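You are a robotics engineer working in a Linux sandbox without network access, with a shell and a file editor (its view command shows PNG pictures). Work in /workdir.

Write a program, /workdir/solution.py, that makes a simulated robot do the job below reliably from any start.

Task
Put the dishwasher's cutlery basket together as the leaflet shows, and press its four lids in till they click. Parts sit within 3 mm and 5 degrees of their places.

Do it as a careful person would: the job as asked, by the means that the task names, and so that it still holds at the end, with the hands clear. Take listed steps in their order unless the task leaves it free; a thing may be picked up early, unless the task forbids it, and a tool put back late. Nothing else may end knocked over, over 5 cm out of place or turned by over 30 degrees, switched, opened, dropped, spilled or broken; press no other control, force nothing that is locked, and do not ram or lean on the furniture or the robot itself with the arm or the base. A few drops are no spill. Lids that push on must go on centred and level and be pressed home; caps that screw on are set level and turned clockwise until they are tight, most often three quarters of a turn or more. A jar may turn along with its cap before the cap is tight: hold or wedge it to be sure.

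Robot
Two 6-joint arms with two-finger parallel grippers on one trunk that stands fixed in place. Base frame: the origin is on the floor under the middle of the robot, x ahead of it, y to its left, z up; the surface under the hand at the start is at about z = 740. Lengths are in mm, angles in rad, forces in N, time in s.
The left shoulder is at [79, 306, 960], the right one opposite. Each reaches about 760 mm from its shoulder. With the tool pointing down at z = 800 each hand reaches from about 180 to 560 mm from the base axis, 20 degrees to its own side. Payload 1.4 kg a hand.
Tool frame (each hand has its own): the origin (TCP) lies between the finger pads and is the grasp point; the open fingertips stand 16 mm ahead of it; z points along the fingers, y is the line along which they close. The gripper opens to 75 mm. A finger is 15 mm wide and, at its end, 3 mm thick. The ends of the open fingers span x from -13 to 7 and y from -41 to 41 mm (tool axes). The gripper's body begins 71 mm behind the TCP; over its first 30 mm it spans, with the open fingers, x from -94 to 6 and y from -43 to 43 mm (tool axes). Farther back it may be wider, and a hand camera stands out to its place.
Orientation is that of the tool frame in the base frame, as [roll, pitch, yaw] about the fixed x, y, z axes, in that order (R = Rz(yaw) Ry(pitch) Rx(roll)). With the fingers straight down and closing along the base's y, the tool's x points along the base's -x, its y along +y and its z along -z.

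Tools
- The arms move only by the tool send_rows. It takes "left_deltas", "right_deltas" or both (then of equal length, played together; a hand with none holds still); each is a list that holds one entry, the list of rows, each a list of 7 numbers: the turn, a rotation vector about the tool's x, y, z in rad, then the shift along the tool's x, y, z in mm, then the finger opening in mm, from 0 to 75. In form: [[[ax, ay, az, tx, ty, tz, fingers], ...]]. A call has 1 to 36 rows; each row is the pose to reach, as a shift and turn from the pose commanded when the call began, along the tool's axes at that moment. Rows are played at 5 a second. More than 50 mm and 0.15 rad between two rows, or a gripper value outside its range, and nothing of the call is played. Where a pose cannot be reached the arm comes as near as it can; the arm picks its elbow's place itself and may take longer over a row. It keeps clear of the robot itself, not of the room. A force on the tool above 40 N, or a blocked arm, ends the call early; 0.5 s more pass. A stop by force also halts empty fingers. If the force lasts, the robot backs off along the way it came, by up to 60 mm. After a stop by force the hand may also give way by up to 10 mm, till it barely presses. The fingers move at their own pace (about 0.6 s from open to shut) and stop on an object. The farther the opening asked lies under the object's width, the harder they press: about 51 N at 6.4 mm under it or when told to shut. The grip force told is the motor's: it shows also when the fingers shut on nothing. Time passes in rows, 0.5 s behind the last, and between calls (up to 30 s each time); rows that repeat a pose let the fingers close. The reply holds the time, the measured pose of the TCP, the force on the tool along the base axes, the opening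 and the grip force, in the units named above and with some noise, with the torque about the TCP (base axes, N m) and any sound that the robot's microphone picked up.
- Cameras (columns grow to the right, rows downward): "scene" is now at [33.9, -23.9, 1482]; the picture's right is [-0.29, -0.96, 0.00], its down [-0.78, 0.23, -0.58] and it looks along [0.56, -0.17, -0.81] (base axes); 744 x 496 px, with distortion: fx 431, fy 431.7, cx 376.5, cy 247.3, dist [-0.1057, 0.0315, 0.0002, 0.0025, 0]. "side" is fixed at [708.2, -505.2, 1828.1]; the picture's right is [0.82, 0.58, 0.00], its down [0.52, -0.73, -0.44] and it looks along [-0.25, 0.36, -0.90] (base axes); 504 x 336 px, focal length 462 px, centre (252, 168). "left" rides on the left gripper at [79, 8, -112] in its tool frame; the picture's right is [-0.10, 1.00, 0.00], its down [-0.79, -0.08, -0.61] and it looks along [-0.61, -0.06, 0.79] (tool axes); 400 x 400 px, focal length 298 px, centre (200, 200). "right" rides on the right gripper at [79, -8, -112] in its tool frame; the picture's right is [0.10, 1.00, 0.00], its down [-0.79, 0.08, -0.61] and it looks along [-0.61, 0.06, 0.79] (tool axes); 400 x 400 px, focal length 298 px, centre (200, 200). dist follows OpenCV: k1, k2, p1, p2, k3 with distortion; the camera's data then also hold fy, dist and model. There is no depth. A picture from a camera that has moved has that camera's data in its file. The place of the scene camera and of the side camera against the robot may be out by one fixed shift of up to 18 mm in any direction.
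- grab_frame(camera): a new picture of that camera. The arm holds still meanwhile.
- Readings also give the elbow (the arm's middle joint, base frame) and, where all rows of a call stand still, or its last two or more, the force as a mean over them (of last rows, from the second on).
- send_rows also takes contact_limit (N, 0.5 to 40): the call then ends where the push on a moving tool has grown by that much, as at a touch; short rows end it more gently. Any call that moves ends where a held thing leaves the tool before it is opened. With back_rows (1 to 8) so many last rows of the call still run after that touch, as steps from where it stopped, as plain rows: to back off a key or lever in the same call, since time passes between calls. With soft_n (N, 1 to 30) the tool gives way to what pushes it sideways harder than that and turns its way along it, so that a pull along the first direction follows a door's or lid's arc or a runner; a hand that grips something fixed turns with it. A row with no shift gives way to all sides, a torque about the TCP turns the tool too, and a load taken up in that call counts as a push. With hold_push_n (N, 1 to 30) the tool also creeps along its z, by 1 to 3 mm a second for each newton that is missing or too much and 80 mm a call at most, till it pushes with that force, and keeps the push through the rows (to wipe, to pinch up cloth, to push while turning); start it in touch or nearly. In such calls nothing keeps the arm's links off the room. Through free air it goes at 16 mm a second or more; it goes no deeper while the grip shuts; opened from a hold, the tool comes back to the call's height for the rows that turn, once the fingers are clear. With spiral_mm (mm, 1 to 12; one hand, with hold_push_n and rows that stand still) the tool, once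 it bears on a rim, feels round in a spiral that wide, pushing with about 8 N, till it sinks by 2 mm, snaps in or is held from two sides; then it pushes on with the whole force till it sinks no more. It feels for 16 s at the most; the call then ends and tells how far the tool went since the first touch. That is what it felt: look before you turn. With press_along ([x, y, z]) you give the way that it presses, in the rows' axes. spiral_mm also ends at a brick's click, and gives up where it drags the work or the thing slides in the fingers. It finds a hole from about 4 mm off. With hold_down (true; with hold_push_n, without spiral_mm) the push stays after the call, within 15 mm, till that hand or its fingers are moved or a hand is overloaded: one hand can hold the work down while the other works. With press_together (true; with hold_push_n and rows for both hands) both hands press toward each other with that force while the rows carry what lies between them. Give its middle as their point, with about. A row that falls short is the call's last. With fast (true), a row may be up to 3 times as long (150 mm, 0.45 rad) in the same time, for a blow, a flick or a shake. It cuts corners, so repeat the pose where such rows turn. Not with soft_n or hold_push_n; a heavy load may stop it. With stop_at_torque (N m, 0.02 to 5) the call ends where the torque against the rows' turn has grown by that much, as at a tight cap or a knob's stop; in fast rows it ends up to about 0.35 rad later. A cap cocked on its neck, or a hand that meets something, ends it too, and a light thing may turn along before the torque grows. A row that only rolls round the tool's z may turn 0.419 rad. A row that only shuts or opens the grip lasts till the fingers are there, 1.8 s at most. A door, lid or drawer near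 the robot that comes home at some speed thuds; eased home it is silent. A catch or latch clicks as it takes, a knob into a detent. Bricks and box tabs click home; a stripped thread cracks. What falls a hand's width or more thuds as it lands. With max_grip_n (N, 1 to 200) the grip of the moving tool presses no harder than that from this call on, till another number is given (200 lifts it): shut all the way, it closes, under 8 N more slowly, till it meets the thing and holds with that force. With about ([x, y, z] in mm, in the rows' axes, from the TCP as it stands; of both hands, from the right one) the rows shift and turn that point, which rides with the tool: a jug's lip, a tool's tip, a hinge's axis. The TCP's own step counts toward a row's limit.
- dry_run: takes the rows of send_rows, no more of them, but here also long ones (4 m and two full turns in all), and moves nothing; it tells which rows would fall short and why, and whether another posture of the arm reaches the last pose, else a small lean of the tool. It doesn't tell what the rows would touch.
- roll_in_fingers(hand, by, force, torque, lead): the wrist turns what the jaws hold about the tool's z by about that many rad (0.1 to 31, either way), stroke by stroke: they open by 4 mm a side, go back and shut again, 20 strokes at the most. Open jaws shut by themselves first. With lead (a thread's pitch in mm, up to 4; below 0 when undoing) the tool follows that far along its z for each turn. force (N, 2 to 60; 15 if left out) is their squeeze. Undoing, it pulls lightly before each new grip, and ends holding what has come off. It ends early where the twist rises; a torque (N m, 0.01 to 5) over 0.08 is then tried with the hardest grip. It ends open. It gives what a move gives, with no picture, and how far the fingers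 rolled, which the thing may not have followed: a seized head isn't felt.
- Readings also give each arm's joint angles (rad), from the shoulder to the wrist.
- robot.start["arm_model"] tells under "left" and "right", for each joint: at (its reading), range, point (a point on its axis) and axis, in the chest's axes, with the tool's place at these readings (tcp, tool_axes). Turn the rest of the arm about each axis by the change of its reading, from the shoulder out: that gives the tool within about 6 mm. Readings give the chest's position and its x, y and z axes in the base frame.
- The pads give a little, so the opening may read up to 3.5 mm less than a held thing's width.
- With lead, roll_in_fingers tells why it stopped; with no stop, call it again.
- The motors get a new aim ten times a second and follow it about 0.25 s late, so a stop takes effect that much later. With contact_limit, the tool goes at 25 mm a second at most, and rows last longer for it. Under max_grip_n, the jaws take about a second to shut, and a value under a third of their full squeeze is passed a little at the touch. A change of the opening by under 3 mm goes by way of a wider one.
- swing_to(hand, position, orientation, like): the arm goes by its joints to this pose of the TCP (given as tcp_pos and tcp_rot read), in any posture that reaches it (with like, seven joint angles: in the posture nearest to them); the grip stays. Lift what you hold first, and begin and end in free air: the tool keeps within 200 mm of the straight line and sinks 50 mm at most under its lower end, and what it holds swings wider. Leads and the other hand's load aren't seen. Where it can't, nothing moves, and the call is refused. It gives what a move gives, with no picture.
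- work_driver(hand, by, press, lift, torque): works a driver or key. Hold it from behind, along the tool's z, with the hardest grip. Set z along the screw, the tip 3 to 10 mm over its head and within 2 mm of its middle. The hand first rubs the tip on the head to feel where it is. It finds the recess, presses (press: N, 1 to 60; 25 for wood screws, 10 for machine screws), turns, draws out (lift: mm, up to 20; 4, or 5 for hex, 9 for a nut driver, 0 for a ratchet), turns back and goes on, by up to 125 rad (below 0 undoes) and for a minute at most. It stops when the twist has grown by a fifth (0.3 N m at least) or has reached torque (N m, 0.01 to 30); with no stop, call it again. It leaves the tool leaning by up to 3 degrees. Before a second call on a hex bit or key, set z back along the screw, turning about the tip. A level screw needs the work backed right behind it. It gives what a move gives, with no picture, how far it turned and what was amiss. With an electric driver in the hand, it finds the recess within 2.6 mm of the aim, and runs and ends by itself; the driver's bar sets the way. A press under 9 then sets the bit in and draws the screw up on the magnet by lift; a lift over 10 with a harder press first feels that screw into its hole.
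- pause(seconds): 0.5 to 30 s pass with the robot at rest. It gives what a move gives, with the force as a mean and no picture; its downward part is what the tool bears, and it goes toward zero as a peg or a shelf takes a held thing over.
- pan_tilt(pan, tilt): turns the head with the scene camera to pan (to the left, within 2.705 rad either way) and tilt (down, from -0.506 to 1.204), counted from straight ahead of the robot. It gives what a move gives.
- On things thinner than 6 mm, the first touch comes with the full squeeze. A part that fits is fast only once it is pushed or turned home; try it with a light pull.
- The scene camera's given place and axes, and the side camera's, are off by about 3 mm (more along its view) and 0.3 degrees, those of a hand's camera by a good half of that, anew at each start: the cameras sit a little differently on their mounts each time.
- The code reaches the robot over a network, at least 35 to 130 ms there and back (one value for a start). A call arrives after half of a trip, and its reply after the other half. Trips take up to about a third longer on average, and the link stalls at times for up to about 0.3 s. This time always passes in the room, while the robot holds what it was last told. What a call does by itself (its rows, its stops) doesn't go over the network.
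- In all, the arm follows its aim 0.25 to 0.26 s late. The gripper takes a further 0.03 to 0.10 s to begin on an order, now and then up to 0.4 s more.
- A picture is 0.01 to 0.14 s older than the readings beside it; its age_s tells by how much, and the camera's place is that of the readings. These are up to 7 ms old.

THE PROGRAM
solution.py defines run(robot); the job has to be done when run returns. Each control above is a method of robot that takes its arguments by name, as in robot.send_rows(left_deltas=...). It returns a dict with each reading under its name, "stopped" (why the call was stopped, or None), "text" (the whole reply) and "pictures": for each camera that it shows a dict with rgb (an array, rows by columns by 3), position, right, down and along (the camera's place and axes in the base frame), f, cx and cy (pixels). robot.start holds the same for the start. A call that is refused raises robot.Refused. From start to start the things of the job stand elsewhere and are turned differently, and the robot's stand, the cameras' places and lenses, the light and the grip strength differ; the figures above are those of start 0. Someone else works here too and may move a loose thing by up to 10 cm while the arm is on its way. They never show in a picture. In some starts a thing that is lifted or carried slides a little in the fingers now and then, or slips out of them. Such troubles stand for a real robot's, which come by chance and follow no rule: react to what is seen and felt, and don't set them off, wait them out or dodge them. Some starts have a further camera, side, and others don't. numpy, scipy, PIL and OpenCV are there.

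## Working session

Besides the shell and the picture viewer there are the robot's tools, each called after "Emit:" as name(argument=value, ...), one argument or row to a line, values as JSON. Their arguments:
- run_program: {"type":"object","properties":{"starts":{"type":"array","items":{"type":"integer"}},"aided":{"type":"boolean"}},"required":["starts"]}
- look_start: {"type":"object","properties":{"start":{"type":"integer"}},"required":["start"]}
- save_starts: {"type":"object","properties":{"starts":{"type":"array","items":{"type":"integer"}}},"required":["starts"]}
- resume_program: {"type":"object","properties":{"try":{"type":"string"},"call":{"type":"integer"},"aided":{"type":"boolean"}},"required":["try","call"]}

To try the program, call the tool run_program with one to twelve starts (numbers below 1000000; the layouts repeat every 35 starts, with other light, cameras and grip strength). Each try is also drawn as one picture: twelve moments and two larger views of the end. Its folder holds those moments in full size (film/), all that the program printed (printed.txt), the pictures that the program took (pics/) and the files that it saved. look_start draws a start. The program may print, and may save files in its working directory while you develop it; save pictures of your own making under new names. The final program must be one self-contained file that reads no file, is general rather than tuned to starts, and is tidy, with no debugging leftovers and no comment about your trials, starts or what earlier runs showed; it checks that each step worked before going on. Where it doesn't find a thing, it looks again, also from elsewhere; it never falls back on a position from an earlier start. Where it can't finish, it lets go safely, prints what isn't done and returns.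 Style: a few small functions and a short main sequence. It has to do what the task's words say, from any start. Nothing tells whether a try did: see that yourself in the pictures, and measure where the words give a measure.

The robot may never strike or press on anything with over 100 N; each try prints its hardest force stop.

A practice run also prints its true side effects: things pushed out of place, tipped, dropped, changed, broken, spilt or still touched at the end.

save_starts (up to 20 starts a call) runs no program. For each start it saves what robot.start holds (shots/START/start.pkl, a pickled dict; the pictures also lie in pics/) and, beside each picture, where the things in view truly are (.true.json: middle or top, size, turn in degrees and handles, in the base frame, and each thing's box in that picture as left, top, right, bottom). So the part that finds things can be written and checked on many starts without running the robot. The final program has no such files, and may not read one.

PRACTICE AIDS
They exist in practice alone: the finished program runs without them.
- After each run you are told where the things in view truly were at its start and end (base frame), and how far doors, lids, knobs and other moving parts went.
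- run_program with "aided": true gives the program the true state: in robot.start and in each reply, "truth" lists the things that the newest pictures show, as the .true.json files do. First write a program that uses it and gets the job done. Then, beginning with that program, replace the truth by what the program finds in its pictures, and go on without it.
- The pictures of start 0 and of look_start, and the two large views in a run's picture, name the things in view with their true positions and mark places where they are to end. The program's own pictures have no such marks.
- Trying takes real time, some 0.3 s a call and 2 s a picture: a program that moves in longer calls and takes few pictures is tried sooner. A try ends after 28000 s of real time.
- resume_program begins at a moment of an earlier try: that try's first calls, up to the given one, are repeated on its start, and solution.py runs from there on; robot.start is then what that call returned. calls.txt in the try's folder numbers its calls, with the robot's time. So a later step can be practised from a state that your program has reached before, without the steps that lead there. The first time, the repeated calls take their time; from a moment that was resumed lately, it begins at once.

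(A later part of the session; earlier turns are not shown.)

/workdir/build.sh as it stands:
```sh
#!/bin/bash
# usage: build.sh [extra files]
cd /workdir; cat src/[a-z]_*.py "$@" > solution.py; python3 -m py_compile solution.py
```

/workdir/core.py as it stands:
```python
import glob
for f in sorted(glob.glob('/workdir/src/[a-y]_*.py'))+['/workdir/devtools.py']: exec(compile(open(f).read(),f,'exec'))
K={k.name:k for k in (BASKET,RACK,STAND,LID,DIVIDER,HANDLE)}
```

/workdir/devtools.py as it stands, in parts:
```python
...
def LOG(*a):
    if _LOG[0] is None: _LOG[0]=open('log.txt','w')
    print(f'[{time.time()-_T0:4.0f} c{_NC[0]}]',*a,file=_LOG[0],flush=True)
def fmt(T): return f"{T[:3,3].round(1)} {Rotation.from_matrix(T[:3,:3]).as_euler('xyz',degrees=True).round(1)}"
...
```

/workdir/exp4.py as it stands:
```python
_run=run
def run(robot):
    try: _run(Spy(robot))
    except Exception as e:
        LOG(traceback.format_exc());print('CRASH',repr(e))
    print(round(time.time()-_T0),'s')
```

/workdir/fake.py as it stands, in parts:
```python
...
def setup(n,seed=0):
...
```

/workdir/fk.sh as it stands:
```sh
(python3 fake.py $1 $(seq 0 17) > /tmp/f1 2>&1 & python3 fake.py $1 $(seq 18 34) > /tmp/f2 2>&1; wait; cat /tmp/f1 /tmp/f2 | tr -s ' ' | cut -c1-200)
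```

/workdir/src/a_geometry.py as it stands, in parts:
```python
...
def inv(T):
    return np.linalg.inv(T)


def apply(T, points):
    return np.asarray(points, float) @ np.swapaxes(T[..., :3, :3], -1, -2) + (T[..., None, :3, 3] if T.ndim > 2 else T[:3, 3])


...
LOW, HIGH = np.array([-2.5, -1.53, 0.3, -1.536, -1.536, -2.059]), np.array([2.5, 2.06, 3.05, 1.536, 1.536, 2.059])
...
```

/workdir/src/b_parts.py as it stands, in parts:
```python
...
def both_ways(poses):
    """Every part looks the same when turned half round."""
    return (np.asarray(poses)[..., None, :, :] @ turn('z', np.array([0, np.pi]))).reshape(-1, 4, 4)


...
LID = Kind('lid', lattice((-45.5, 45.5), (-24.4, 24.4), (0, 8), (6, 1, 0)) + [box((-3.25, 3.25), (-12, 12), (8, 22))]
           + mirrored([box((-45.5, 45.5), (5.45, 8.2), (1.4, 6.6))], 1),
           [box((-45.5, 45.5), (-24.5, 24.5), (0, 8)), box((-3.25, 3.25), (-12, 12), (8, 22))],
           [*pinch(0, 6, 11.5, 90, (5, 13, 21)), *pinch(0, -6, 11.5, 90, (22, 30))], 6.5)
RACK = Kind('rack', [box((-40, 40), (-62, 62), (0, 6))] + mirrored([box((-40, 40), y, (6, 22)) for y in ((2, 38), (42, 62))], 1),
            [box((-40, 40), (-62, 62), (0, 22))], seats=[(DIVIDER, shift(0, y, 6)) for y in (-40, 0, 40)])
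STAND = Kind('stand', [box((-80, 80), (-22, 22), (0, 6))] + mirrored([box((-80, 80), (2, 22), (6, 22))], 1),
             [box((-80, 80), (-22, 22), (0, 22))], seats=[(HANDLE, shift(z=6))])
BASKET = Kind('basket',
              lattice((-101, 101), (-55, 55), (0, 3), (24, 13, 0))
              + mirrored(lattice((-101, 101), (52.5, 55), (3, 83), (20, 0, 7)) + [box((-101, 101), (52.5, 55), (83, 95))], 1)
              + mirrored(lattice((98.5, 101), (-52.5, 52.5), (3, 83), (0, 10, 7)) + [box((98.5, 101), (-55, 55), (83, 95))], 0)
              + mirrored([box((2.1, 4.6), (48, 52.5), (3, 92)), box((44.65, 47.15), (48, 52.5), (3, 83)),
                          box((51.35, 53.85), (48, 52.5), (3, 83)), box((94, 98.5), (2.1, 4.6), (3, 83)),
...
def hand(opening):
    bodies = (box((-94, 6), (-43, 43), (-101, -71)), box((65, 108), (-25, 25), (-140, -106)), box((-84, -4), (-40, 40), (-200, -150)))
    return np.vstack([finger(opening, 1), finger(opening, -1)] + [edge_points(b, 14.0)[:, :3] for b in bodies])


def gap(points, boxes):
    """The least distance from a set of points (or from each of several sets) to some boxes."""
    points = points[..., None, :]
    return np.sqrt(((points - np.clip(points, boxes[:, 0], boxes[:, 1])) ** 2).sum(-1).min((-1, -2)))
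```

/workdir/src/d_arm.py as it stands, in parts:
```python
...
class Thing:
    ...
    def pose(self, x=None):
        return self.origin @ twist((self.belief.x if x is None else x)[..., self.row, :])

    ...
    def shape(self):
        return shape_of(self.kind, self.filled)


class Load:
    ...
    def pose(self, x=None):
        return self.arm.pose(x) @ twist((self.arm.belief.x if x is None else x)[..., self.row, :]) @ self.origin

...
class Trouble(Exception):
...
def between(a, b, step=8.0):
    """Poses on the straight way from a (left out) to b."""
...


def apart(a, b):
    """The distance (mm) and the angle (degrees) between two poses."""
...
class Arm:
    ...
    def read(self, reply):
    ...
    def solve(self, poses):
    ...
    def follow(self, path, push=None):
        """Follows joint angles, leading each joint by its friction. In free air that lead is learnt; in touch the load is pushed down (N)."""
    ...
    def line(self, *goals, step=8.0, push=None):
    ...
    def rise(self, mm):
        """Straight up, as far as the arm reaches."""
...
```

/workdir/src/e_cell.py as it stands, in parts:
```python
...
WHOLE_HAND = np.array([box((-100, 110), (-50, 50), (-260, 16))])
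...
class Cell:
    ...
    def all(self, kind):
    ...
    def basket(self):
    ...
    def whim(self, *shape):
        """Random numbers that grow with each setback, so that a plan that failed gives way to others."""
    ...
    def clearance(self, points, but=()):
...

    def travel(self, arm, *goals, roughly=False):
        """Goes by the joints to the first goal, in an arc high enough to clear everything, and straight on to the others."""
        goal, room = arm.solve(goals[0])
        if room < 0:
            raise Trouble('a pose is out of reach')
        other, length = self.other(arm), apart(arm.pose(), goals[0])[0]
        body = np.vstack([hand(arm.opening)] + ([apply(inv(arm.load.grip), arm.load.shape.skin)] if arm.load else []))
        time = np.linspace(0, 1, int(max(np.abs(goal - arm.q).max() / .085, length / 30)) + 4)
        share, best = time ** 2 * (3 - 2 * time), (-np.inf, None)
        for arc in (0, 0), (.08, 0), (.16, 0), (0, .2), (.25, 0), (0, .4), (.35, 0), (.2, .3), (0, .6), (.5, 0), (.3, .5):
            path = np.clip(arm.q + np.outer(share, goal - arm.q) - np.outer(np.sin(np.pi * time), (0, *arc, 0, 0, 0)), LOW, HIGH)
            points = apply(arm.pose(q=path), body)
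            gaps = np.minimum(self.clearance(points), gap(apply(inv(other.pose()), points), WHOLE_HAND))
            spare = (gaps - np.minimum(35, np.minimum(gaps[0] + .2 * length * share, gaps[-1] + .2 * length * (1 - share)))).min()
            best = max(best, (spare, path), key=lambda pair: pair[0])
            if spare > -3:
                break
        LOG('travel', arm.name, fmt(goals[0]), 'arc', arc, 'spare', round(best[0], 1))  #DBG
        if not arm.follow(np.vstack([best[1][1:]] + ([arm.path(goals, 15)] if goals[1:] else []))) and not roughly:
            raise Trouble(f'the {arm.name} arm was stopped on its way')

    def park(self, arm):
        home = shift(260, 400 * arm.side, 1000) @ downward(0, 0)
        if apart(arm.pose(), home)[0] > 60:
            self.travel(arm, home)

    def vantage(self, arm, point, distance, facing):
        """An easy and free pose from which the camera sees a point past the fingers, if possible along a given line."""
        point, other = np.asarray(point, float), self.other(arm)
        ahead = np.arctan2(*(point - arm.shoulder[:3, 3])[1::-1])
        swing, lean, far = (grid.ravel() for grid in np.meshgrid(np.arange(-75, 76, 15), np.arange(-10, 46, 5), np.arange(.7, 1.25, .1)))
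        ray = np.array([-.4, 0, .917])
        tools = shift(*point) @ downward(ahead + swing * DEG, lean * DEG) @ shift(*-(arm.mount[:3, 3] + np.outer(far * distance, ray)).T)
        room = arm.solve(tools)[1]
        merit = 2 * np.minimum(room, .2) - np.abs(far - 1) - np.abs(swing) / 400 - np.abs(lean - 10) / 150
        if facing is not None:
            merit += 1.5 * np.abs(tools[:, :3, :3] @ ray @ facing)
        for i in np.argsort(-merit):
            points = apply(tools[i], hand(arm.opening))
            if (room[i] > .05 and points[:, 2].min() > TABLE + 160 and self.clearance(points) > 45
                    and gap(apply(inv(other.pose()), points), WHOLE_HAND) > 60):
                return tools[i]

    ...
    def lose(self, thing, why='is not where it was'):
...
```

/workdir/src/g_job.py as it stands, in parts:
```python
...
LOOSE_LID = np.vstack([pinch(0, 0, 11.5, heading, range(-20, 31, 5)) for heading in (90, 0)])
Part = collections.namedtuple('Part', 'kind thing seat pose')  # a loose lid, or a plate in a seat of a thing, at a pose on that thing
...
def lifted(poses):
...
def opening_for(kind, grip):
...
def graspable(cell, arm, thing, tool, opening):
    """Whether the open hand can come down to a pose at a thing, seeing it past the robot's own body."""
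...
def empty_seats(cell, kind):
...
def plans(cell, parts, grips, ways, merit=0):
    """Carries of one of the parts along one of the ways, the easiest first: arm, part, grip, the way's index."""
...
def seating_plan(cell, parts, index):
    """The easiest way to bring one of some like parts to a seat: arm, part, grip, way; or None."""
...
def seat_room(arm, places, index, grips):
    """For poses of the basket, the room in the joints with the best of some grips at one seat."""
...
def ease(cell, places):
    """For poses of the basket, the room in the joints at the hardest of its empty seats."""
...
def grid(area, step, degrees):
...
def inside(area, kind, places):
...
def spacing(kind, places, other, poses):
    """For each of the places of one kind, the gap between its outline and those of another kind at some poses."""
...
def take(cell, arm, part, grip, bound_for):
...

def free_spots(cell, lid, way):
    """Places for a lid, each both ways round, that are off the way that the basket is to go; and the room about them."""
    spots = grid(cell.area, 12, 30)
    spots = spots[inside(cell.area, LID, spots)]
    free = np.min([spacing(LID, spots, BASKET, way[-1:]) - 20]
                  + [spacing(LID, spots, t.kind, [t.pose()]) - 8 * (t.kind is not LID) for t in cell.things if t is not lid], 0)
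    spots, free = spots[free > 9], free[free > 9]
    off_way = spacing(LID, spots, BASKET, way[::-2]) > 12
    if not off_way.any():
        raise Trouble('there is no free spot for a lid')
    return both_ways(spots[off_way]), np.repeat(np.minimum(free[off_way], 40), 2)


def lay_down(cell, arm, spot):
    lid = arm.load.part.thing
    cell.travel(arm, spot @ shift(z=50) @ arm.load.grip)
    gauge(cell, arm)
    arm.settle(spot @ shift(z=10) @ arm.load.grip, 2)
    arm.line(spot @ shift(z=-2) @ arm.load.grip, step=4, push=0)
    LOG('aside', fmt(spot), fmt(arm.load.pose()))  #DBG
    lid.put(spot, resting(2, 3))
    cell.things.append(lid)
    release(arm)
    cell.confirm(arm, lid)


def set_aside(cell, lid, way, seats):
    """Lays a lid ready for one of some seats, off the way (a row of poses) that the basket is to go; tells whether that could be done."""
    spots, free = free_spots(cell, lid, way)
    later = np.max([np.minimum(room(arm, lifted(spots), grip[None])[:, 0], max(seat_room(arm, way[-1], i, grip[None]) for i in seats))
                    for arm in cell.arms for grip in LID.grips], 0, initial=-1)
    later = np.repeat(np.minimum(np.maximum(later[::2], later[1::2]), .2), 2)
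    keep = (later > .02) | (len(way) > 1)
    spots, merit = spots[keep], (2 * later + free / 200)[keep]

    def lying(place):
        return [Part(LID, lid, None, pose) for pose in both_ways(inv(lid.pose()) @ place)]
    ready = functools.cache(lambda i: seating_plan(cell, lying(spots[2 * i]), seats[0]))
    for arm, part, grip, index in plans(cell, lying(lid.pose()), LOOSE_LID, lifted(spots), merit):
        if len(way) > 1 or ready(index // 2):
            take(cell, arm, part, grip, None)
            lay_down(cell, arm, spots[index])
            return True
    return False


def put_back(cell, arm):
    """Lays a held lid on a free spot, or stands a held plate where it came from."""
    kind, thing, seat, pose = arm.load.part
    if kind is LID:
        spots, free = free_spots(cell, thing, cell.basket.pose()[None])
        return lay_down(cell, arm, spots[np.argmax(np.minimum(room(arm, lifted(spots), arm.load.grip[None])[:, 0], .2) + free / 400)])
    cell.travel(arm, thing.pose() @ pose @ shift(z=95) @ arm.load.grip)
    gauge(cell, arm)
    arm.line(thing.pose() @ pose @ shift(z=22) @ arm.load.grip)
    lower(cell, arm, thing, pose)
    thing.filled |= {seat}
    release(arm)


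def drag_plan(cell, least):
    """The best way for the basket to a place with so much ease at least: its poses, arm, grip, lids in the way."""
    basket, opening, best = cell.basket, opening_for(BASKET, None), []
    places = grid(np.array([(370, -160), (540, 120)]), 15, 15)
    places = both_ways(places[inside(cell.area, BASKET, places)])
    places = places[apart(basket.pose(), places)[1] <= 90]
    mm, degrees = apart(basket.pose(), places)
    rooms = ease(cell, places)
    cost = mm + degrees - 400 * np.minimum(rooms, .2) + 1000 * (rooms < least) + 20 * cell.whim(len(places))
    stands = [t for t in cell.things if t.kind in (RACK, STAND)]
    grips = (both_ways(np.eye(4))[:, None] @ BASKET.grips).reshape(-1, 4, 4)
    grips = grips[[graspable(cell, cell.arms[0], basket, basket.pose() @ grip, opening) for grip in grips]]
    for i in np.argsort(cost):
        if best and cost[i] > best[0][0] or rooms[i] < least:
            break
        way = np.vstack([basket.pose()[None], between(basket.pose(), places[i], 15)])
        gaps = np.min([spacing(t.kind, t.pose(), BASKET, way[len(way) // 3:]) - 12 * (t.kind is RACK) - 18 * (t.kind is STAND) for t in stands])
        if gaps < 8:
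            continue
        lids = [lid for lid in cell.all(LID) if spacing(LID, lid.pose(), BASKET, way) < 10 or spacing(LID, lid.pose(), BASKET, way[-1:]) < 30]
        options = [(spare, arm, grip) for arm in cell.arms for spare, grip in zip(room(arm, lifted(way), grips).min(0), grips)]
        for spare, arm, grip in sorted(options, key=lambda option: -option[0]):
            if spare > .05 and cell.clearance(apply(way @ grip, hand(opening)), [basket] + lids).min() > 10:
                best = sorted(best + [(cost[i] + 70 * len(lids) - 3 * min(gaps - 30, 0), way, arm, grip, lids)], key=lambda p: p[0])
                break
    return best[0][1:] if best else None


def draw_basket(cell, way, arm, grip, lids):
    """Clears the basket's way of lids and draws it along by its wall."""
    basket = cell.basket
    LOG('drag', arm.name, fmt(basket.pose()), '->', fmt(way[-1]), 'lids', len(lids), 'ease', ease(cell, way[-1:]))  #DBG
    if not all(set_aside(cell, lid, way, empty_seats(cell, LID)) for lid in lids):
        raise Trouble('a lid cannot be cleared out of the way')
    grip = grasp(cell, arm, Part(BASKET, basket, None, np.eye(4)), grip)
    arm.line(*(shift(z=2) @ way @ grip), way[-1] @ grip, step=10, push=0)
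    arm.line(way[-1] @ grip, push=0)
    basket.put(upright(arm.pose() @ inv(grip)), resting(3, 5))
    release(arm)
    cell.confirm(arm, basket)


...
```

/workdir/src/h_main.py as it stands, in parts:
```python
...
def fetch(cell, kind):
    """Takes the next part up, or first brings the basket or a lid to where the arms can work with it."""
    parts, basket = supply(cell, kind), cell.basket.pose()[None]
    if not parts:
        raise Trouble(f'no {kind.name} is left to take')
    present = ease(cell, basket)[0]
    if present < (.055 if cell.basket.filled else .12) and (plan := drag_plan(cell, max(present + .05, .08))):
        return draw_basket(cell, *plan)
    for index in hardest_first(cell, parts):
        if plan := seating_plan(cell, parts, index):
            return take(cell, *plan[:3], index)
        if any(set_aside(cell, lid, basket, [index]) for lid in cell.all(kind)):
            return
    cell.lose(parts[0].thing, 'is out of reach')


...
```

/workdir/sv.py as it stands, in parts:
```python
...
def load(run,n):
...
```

```bash
cd /workdir && python3 - <<'E'
def sub(p,a,b,n=1):
    p='src/'+p;s=open(p).read();assert s.count(a)>=1,(p,a);open(p,'w').write(s.replace(a,b))
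s=open('src/g_job.py').read()
i=s.index('def set_aside');j=s.index('def put_back')
s=s[:i]+'''def set_aside(cell, lid, way, seats, ready):
    """Lays a lid handy for some seats, or quite ready for the first, off the way (poses) that the basket is to go; tells whether it could."""
    spots, free = free_spots(cell, lid, way)
    direct, by_relay = -1, -1
    for arm in cell.arms:
        at_seat = np.array([max(seat_room(arm, way[-1], i, grip[None]) for i in seats) for grip in LID.grips])
        direct = np.maximum(direct, np.minimum(room(arm, lifted(spots), LID.grips), at_seat).max(1))
        by_relay = np.maximum(by_relay, np.minimum(room(arm, lifted(spots), LOOSE_LID[::2]).max(1), at_seat.max()))
    direct, by_relay = (np.repeat(np.clip(rooms.reshape(-1, 2).max(1), 0, .2), 2) for rooms in (direct, by_relay))
    keep = direct > (.02 if ready else -1)
    spots, merit = spots[keep], (2 * direct + by_relay + free / 200)[keep]

    def lying(place):
        return [Part(LID, lid, None, pose) for pose in both_ways(inv(lid.pose()) @ place)]
    seatable = functools.cache(lambda i: seating_plan(cell, lying(spots[2 * i]), seats[0]))
    for arm, part, grip, index in plans(cell, lying(lid.pose()), LOOSE_LID, lifted(spots), merit):
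        if not ready or seatable(index // 2):
            take(cell, arm, part, grip, None)
            lay_down(cell, arm, spots[index])
            return True
    return False


'''+s[j:]
open('src/g_job.py','w').write(s)
sub('g_job.py',"empty_seats(cell, LID)) for lid","empty_seats(cell, LID), False) for lid")
sub('h_main.py',"set_aside(cell, lid, basket, [index]) for","set_aside(cell, lid, basket, [index], True) for")
sub('h_main.py',"    cell.lose(parts[0].thing, 'is out of reach')\n","""    if not any(set_aside(cell, lid, basket, [index], False) for lid in cell.all(kind)):
        cell.lose(parts[0].thing, 'is out of reach')
    cell.setbacks += 1
""")
s=open('src/e_cell.py').read()
i=s.index('    def travel');j=s.index('    def park')
s=s[:i]+'''    def route(self, arm, pose):
        """Joint angles to a pose, in an arc that clears everything if there is one; and by how much it keeps its distance."""
        goal, room = arm.solve(pose)
        if room < 0:
            raise Trouble('a pose is out of reach')
        other, length = self.other(arm), apart(arm.pose(), pose)[0]
        body = np.vstack([hand(arm.opening)] + ([apply(inv(arm.load.grip), arm.load.shape.skin)] if arm.load else []))
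        time = np.linspace(0, 1, int(max(np.abs(goal - arm.q).max() / .085, length / 30)) + 4)
        share, best = time ** 2 * (3 - 2 * time), (None, -np.inf)
        for arc in (0, 0), (.08, 0), (.16, 0), (0, .2), (.25, 0), (0, .4), (.35, 0), (.2, .3), (0, .6), (.5, 0), (.3, .5), (.3, -.3):
            path = np.clip(arm.q + np.outer(share, goal - arm.q) - np.outer(np.sin(np.pi * time), (0, *arc, 0, 0, 0)), LOW, HIGH)
            points = apply(arm.pose(q=path), body)
            gaps = np.minimum(self.clearance(points), gap(apply(inv(other.pose()), points), WHOLE_HAND))
            spare = (gaps - np.minimum(35, np.minimum(gaps[0] + .2 * length * share, gaps[-1] + .2 * length * (1 - share)))).min()
            best = max(best, (path[1:], spare), key=lambda pair: pair[1])
            if spare > -3:
                break
        return best

    def travel(self, arm, *goals, roughly=False):
        """Goes by the joints to the first goal, and straight on to the others."""
        path, spare = self.route(arm, goals[0])
        if spare < -10:
            arm.rise(60)
            path, spare = self.route(arm, goals[0])
        LOG('travel', arm.name, fmt(goals[0]), 'spare', round(spare, 1))  #DBG
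        if not arm.follow(np.vstack([path] + ([arm.path(goals, 15)] if goals[1:] else []))) and not roughly:
            raise Trouble(f'the {arm.name} arm was stopped on its way')

'''+s[j:]
s=s.replace("WHOLE_HAND) > 60):","WHOLE_HAND) > 60 and self.route(arm, tools[i])[1] > -10):")
open('src/e_cell.py','w').write(s)
E
./build.sh devtools.py exp4.py; for s in 0 1 2 3 4 5; do echo seed $s; bash fk.sh $s; done
```

```text
seed 0
24 ['not put in: lid'] 8s ['r 615,-19,20>460,-25,75 n3 e0.26'] aside 12 rooms 0.16 spare -2.3
34 ok 3s ['r 480,-113,-116>460,-130,-135 n0 e0.13'] aside 1 rooms 0.34 spare -12.6
seed 1
14 ['trouble: there is no free spot for a lid'] 8s ['r 496.6,-100.1,-2.8>445,5,-0 n2 e0.21', 'r 501.1,-105.6,-0.6>445,5,0 n1 e0.21', 'r 498,-105.2,-0.2>445,5,0 n1 e0.21', 'r 493.3,-106.3,-0.5>460,5,-0
23 ['trouble: there is no free spot for a lid'] 3s ['r 524.4,-114.5,176.1>415,-145,-150 n1 e0.21', 'r 525.8,-110.9,177.8>400,-130,-150 n1 e0.2'] aside 1 rooms 0.48 spare -4.4
seed 2
15 ['moved stand3'] 3s ['r 523.6,-52.7,68.3>490,-25,75 n0 e0.08', 'r 487.6,-26.1,76.2>490,-10,90 n0 e0.17', 'r 497,-8.7,92>490,-10,90 n0 e0.17'] aside 0 rooms 0.15 spare -2.8
24 ['moved lid6', 'not put in: lid'] 9s ['r 613.3,-14,20.2>460,-25,75 n3 e0.26'] aside 12 rooms 0.16 spare -2.8
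seed 3
24 ['moved basket3'] 3s ['r 600.2,6.3,21.7>460,20,-0 n1 e0.15', 'l 461.3,22.2,1.9>460,20,-0 n0 e0.15', 'r 465.7,10.1,3.3>460,5,0 n0 e0.17', 'l 515.7,4.8,-2.9>460,5,-0 n0 e0.17'] aside 1 rooms 0.43 spa
seed 4
seed 5
14 ['trouble: there is no free spot for a lid', 'not put in: divider, divider, divider, handle, lid, lid, lid, lid'] 9s ['r 506.5,-106.4,-0.4>445,5,-0 n2 e0.21', 'r 503.9,-104.2,-0.4>445,5,-0 n1 e0.21
15 ['moved basket1'] 3s ['r 518.3,-62.6,68.8>490,-25,75 n0 e0.08', 'r 490.8,-25.6,76.5>490,-10,90 n0 e0.17', 'r 561.3,0.3,89>490,-25,90 n0 e0.15'] aside 0 rooms 0.12 spare -2.9
```

```bash
cd /workdir && python3 fake.py 0 24 >/dev/null; grep -v "advance\|gauge\|travel\|grasp" /tmp/fake24.log | tr -s ' ' | cut -c1-70 | sed -n 23,34p;  python3 fake.py 5 14 >/dev/null; grep -v "advance\|gauge\|travel\|grasp\|TROUB" /tmp/fake14.log | tr -s ' ' | cut -c1-110 | head -16
cat > t21.py <<'E'
from fake import *
import sys
def drawcell(cell,f,extra=()):
    k=.9;im=np.full((int(600*k),int(800*k),3),255,np.uint8);P=lambda p:(int((400-p[1])*k),int((750-p[0])*k))
    for t in cell.things+cell.missing:
        c=apply(t.pose(),t.kind.half*[(1,1,0),(1,-1,0),(-1,-1,0),(-1,1,0)]);cv2.polylines(im,[np.array([P(p) for p in c])],True,(255,0,0) if t.kind is LID else (0,0,0))
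    cv2.rectangle(im,P(cell.area[0]),P(cell.area[1]),(0,200,0))
    return im
ims=[]
for n in (24,14):
    robot,cell=setup(n,0);ims.append(drawcell(cell,0))
    im=ims[-1];k=.9;P=lambda p:(int((400-p[1])*k),int((750-p[0])*k))
    places=grid(np.array([(340,-200),(560,160)]),10,15);e=ease(cell,places)
    for T,v in zip(places,e):
        if v>.1: cv2.line(im,P(apply(T,(-4,0,0))),P(apply(T,(4,0,0))),(0,0,255))
cv2.imwrite('v/a.png',np.hstack(ims))
E
python3 t21.py
```

```text
plan left lid None [646. 281.9 765.4] [180. 30. 180.] room 0.23
aside [426. 173.9 740. ] [ 0. 0. -30.] [426. 173.9 738. ] [ -0. -0. -3
plan left lid None [424.6 171.5 767.3] [180. -10. 60.] room 0.49
aside [426. 173.9 740. ] [ 0. 0. -30.] [426. 173.9 738. ] [ -0. -0. -3
plan left lid None [424.8 174.6 767.4] [180. 5. 150.] room 0.85
aside [426. 173.9 740. ] [ 0. 0. -30.] [426. 173.9 738. ] [ -0. -0. -3
plan left lid None [419.1 177.9 765.4] [-180. 30. 150.] room 0.82
aside [426. 173.9 740. ] [ 0. 0. -30.] [426. 173.9 738. ] [ -0. -0. -3
plan left lid None [427.2 173.2 767.4] [180. -5. 150.] room 0.58
aside [426. 173.9 740. ] [ 0. 0. -30.] [426. 173.9 738. ] [ -0. -0. -3
plan left lid None [422.6 168. 766. ] [-180. 25. -120.] room 0.59
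aside [426. 173.9 740. ] [ 0. 0. -30.] [426. 173.9 738. ] [ -0. -0. -3
drag right [ 506.5 -106.4 740. ] [ 0. 0. -0.4] -> [445. 5. 740.] [ 0. 0. -0.] lids 2 ease [0.21]
plan left lid None [345.9 46.7 766. ] [-180. 25. -130.] room 0.37
aside [389.5 145.3 740. ] [ 0. 0. 30.] [389.5 145.3 738. ] [ 0. -0. 30.]
P trouble: there is no free spot for a lid
drag right [ 503.9 -104.2 740. ] [ 0. 0. -0.4] -> [445. 5. 740.] [ 0. 0. -0.] lids 1 ease [0.21]
P trouble: there is no free spot for a lid
drag right [ 504.2 -107.9 740. ] [0. 0. 0.8] -> [445. 5. 740.] [0. 0. 0.] lids 1 ease [0.21]
P trouble: there is no free spot for a lid
drag right [ 506.7 -113.1 740. ] [0. 0. 4.] -> [445. 5. 740.] [0. 0. 0.] lids 1 ease [0.21]
P trouble: there is no free spot for a lid
drag right [ 505.2 -116.7 740. ] [0. 0. 5.1] -> [415. 20. 740.] [ 0. 0. -0.] lids 1 ease [0.43]
P trouble: there is no free spot for a lid
drag right [ 506.6 -118.1 740. ] [0. 0. 5.2] -> [430. 20. 740.] [ 0. 0. -0.] lids 1 ease [0.34]
P trouble: there is no free spot for a lid
drag right [ 507.9 -115.4 740. ] [0. 0. 6.5] -> [400. 20. 740.] [0. 0. 0.] lids 1 ease [0.52]
P trouble: there is no free spot for a lid
```

View /workdir/v/a.png

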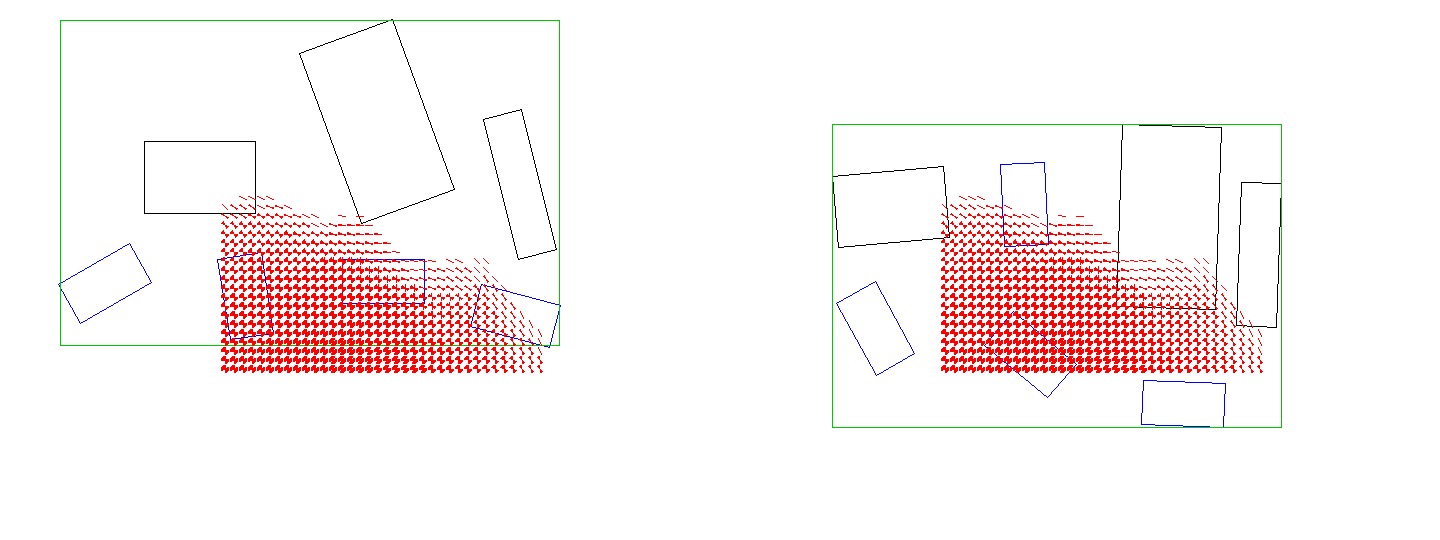

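```bash
cd /workdir && python3 - <<'E'
def sub(p,a,b,n=1):
    p='src/'+p;s=open(p).read();assert s.count(a)>=1,(p,a);open(p,'w').write(s.replace(a,b))
s=open('src/g_job.py').read()
i=s.index('def free_spots');j=s.index('def lay_down')
s=s[:i]+'''def free_spots(cell, lid, way):
    """Other places for a lid, each both ways round, that are off the way that the basket is to go; and the room about them."""
    spots = grid(cell.area, 10, 30)
    spots = spots[inside(cell.area + [[0, -10], [0, 10]], LID, spots)]
    free = np.min([spacing(LID, spots, BASKET, way[-1:]) - 12] + [spacing(LID, spots, t.kind, [t.pose()]) for t in cell.things if t is not lid], 0)
    spots, free = spots[free > 8], free[free > 8]
    off_way = spacing(LID, spots, BASKET, way[::-2]) > 10
    return both_ways(spots[off_way]), np.repeat(np.minimum(free[off_way], 40), 2)


'''+s[j:]
open('src/g_job.py','w').write(s)
sub('g_job.py',"Other places for a lid","Places for a lid")
sub('g_job.py',"    direct, by_relay = -1, -1\n","    if not len(spots):\n        return False\n    direct, by_relay = -1, -1\n")
sub('g_job.py',"    keep = direct > (.02 if ready else -1)\n    spots, merit = spots[keep], (2 * direct + by_relay + free / 200)[keep]","    keep = direct > .02 if ready else apart(spots, lid.pose())[0] > 10 + 20 * cell.setbacks\n    spots, merit = spots[keep], (2 * direct + by_relay + free / 100)[keep]")
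sub('g_job.py',"        options = [(spare","        if not all(len(free_spots(cell, lid, way)[0]) for lid in lids):\n            continue\n        options = [(spare")
sub('g_job.py',"        spots, free = free_spots(cell, thing, cell.basket.pose()[None])\n","        spots, free = free_spots(cell, thing, cell.basket.pose()[None])\n        if not len(spots):\n            raise Trouble('there is no free spot for a lid')\n")
E
./build.sh devtools.py exp4.py; for s in 0 1 2 3 4 5 6 7; do python3 fake.py $s 14 | cut -c1-250 & python3 fake.py $s 24 | cut -c1-250; wait; done
```

```text
24 ['not put in: lid'] 14s ['r 615,-19,20>460,-25,75 n3 e0.26'] aside 12 rooms 0.16 spare -2.3
14 ok 39s ['r 509,-99,-2>400,-85,-0 n1 e0.19'] aside 1 rooms 0.34 spare -2.7
24 ok 4s ['r 613.2,-25.9,21.4>475,-25,75 n3 e0.17'] aside 3 rooms 0.27 spare -2.4
14 ok 52s ['r 496.6,-100.1,-2.8>445,5,-0 n2 e0.21'] aside 3 rooms 0.28 spare -1.9
24 ['moved lid6'] 7s ['r 613.3,-14,20.2>460,-25,75 n3 e0.26'] aside 4 rooms 0.14 spare -2.6
14 ['moved rack1'] 45s ['r 527.9,-89.6,-0.9>400,-85,-0 n1 e0.19'] aside 1 rooms 0.33 spare -2.6
24 ['moved basket3'] 4s ['r 600.2,6.3,21.7>460,20,-0 n1 e0.15', 'l 461.3,22.2,1.9>460,20,-0 n0 e0.15', 'r 465.7,10.1,3.3>460,5,0 n0 e0.17', 'l 515.7,4.8,-2.9>460,5,-0 n0 e0.17'] aside 1 rooms 0.36 spare 0.0
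14 ['moved lid4'] 49s ['r 503.3,-102.8,-0.4>400,-85,-0 n1 e0.19'] aside 2 rooms 0.27 spare -2.7
24 ['moved rack1'] 11s ['r 604.1,-20.8,20.1>460,5,-0 n1 e0.12', 'l 462,3.8,-0.3>445,20,-75 n1 e0.2'] aside 2 rooms 0.29 spare -1.5
14 ['moved basket0'] 48s ['r 455,-90.3,1>400,-85,-0 n1 e0.19'] aside 1 rooms 0.39 spare -2.6
24 ['moved stand7'] 5s ['r 616.7,-7,20.1>475,-10,75 n3 e0.23'] aside 3 rooms 0.27 spare -2.8
14 ['moved lid5'] 48s ['r 506.5,-106.4,-0.4>445,5,-0 n2 e0.21'] aside 3 rooms 0.21 spare -1.6
24 ['moved stand3'] 4s ['r 611.7,-15.4,20>475,-25,60 n3 e0.08'] aside 4 rooms 0.19 spare -2.1
14 ['moved lid6'] 47s ['r 496,-100.9,-2.1>400,-85,0 n1 e0.19'] aside 1 rooms 0.32 spare -2.8
24 ['moved lid6'] 6s ['r 607.5,-28.4,22>460,5,0 n1 e0.12', 'r 459.5,-3.5,6.4>460,5,0 n0 e0.17'] aside 2 rooms 0.31 spare -2.6
14 ['moved basket0'] 52s ['r 518.8,-41.9,-5.3>460,5,45 n1 e0.19'] aside 1 rooms 0.39 spare -2.6
```

```bash
cd /workdir && python3 - <<'E'
s=open('src/g_job.py').read()
i=s.index('def drag_plan');j=s.index('def draw_basket')
s=s[:i]+'''def drag_grip(cell, way, lids):
    """The easiest arm and grip with which to draw the basket along a way, once some lids are gone; or None."""
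    basket, opening = cell.basket, opening_for(BASKET, None)
    grips = (both_ways(np.eye(4))[:, None] @ BASKET.grips).reshape(-1, 4, 4)
    options = [(spare, arm, grip) for arm in cell.arms for spare, grip in zip(room(arm, lifted(way), grips).min(0), grips) if spare > .05]
    for _, arm, grip in sorted(options, key=lambda option: -option[0]):
        if graspable(cell, arm, basket, way[0] @ grip, opening) and cell.clearance(apply(way @ grip, hand(opening)), [basket] + lids).min() > 10:
            return arm, grip


def drag_plan(cell, least):
    """The best way for the basket to a place with so much ease at least: its poses, the lids in the way, arm, grip; or None."""
    start, best = cell.basket.pose(), (np.inf, None)
    places = grid(np.array([(370, -160), (540, 120)]), 15, 15)
    places = both_ways(places[inside(cell.area, BASKET, places)])
    places = places[apart(start, places)[1] <= 90]
    rooms = ease(cell, places)
    costs = sum(apart(start, places)) - 400 * np.minimum(rooms, .2) + 20 * cell.whim(len(places))
    for cost, place in sorted(zip(costs[rooms > least], places[rooms > least]), key=lambda pair: pair[0]):
        if cost > best[0]:
            break
        way = np.vstack([start[None], between(start, place, 15)])
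        free = min(spacing(t.kind, t.pose(), BASKET, way[len(way) // 3:]) - 12 - 6 * (t.kind is STAND) for t in cell.all(RACK) + cell.all(STAND))
        lids = [lid for lid in cell.all(LID) if spacing(LID, lid.pose(), BASKET, way) < 10 or spacing(LID, lid.pose(), BASKET, way[-1:]) < 22]
        cost += 70 * len(lids) + 3 * max(30 - free, 0)
        if free > 8 and cost < best[0] and (hold := drag_grip(cell, way, lids)) and all(len(free_spots(cell, lid, way)[0]) for lid in lids):
            best = cost, (way, lids, *hold)
    return best[1]


'''+s[j:]
s=s.replace("def draw_basket(cell, way, arm, grip, lids):","def draw_basket(cell, way, lids, arm, grip):")
open('src/g_job.py','w').write(s)
E
./build.sh devtools.py exp4.py; python3 fake.py 0 14; python3 fake.py 0 24;  grep -v "advance\|gauge\|travel\|grasp" /tmp/fake24.log | tr -s ' ' | cut -c1-70 | grep -v "divid\|handle" | head -24
```

```text
14 ok 3s ['r 509,-99,-2>400,-70,-0 n1 e0.25'] aside 1 rooms 0.34 spare -2.7
24 ok 5s ['r 615,-19,20>475,-25,60 n2 e0.08', 'r 475,-25,60>475,-10,75 n1 e0.23'] aside 3 rooms 0.26 spare -1.4
drag right [615. -19. 740.] [ 0. 0. 20.] -> [475. -25. 740.] [ 0. 0. 6
plan left lid None [437. -21.9 767. ] [180. 15. 90.] room 0.37
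aside [556. 307.9 740. ] [0. 0. 0.] [556. 307.9 738. ] [-0. -0. -0.]
plan right lid None [ 398.6 -174.3 767.4] [ 180. 5. -105.] room 0.95
aside [ 406. -182.1 740. ] [ 0. 0. 90.] [ 406. -182.1 738. ] [ 0. -0. 
plan right basket None [556.3 -97.6 836.9] [-180. 30. -160.] room 0.5
drag right [475. -25. 740.] [ 0. 0. 60.] -> [475. -10. 740.] [ 0. 0. 7
plan left lid None [414.3 125.9 766. ] [-180. 25. -171.] room 1.04
aside [416. 167.9 740. ] [0. 0. 0.] [416. 167.9 738. ] [-0. -0. -0.]
plan right basket None [387.5 -69.1 836.9] [ 180. 30. -120.] room 1.03
plan right lid None [ 406.3 -182.1 766.4] [180. 21. 180.] room 0.94
===== done lid 4
plan left lid None [416. 167.6 766.4] [180. 21. 90.] room 0.82
===== done lid 6
plan left lid None [422.9 276. 765.4] [-180. 30. -150.] room 0.81
===== done lid 5
plan left lid None [556. 295.9 766.3] [-180. 22. -90.] room 0.26
===== done lid 7
P the basket is put together
```

```bash
cd /workdir && ./build.sh devtools.py exp4.py && cp -r src old/src_025 && (nohup bash -c 'for s in 0 1 2 3 4 5 6 7 8 9; do echo seed $s; bash fk.sh $s; done' > /tmp/fkall.txt 2>&1 &) ; echo ok
```

```text
ok
```

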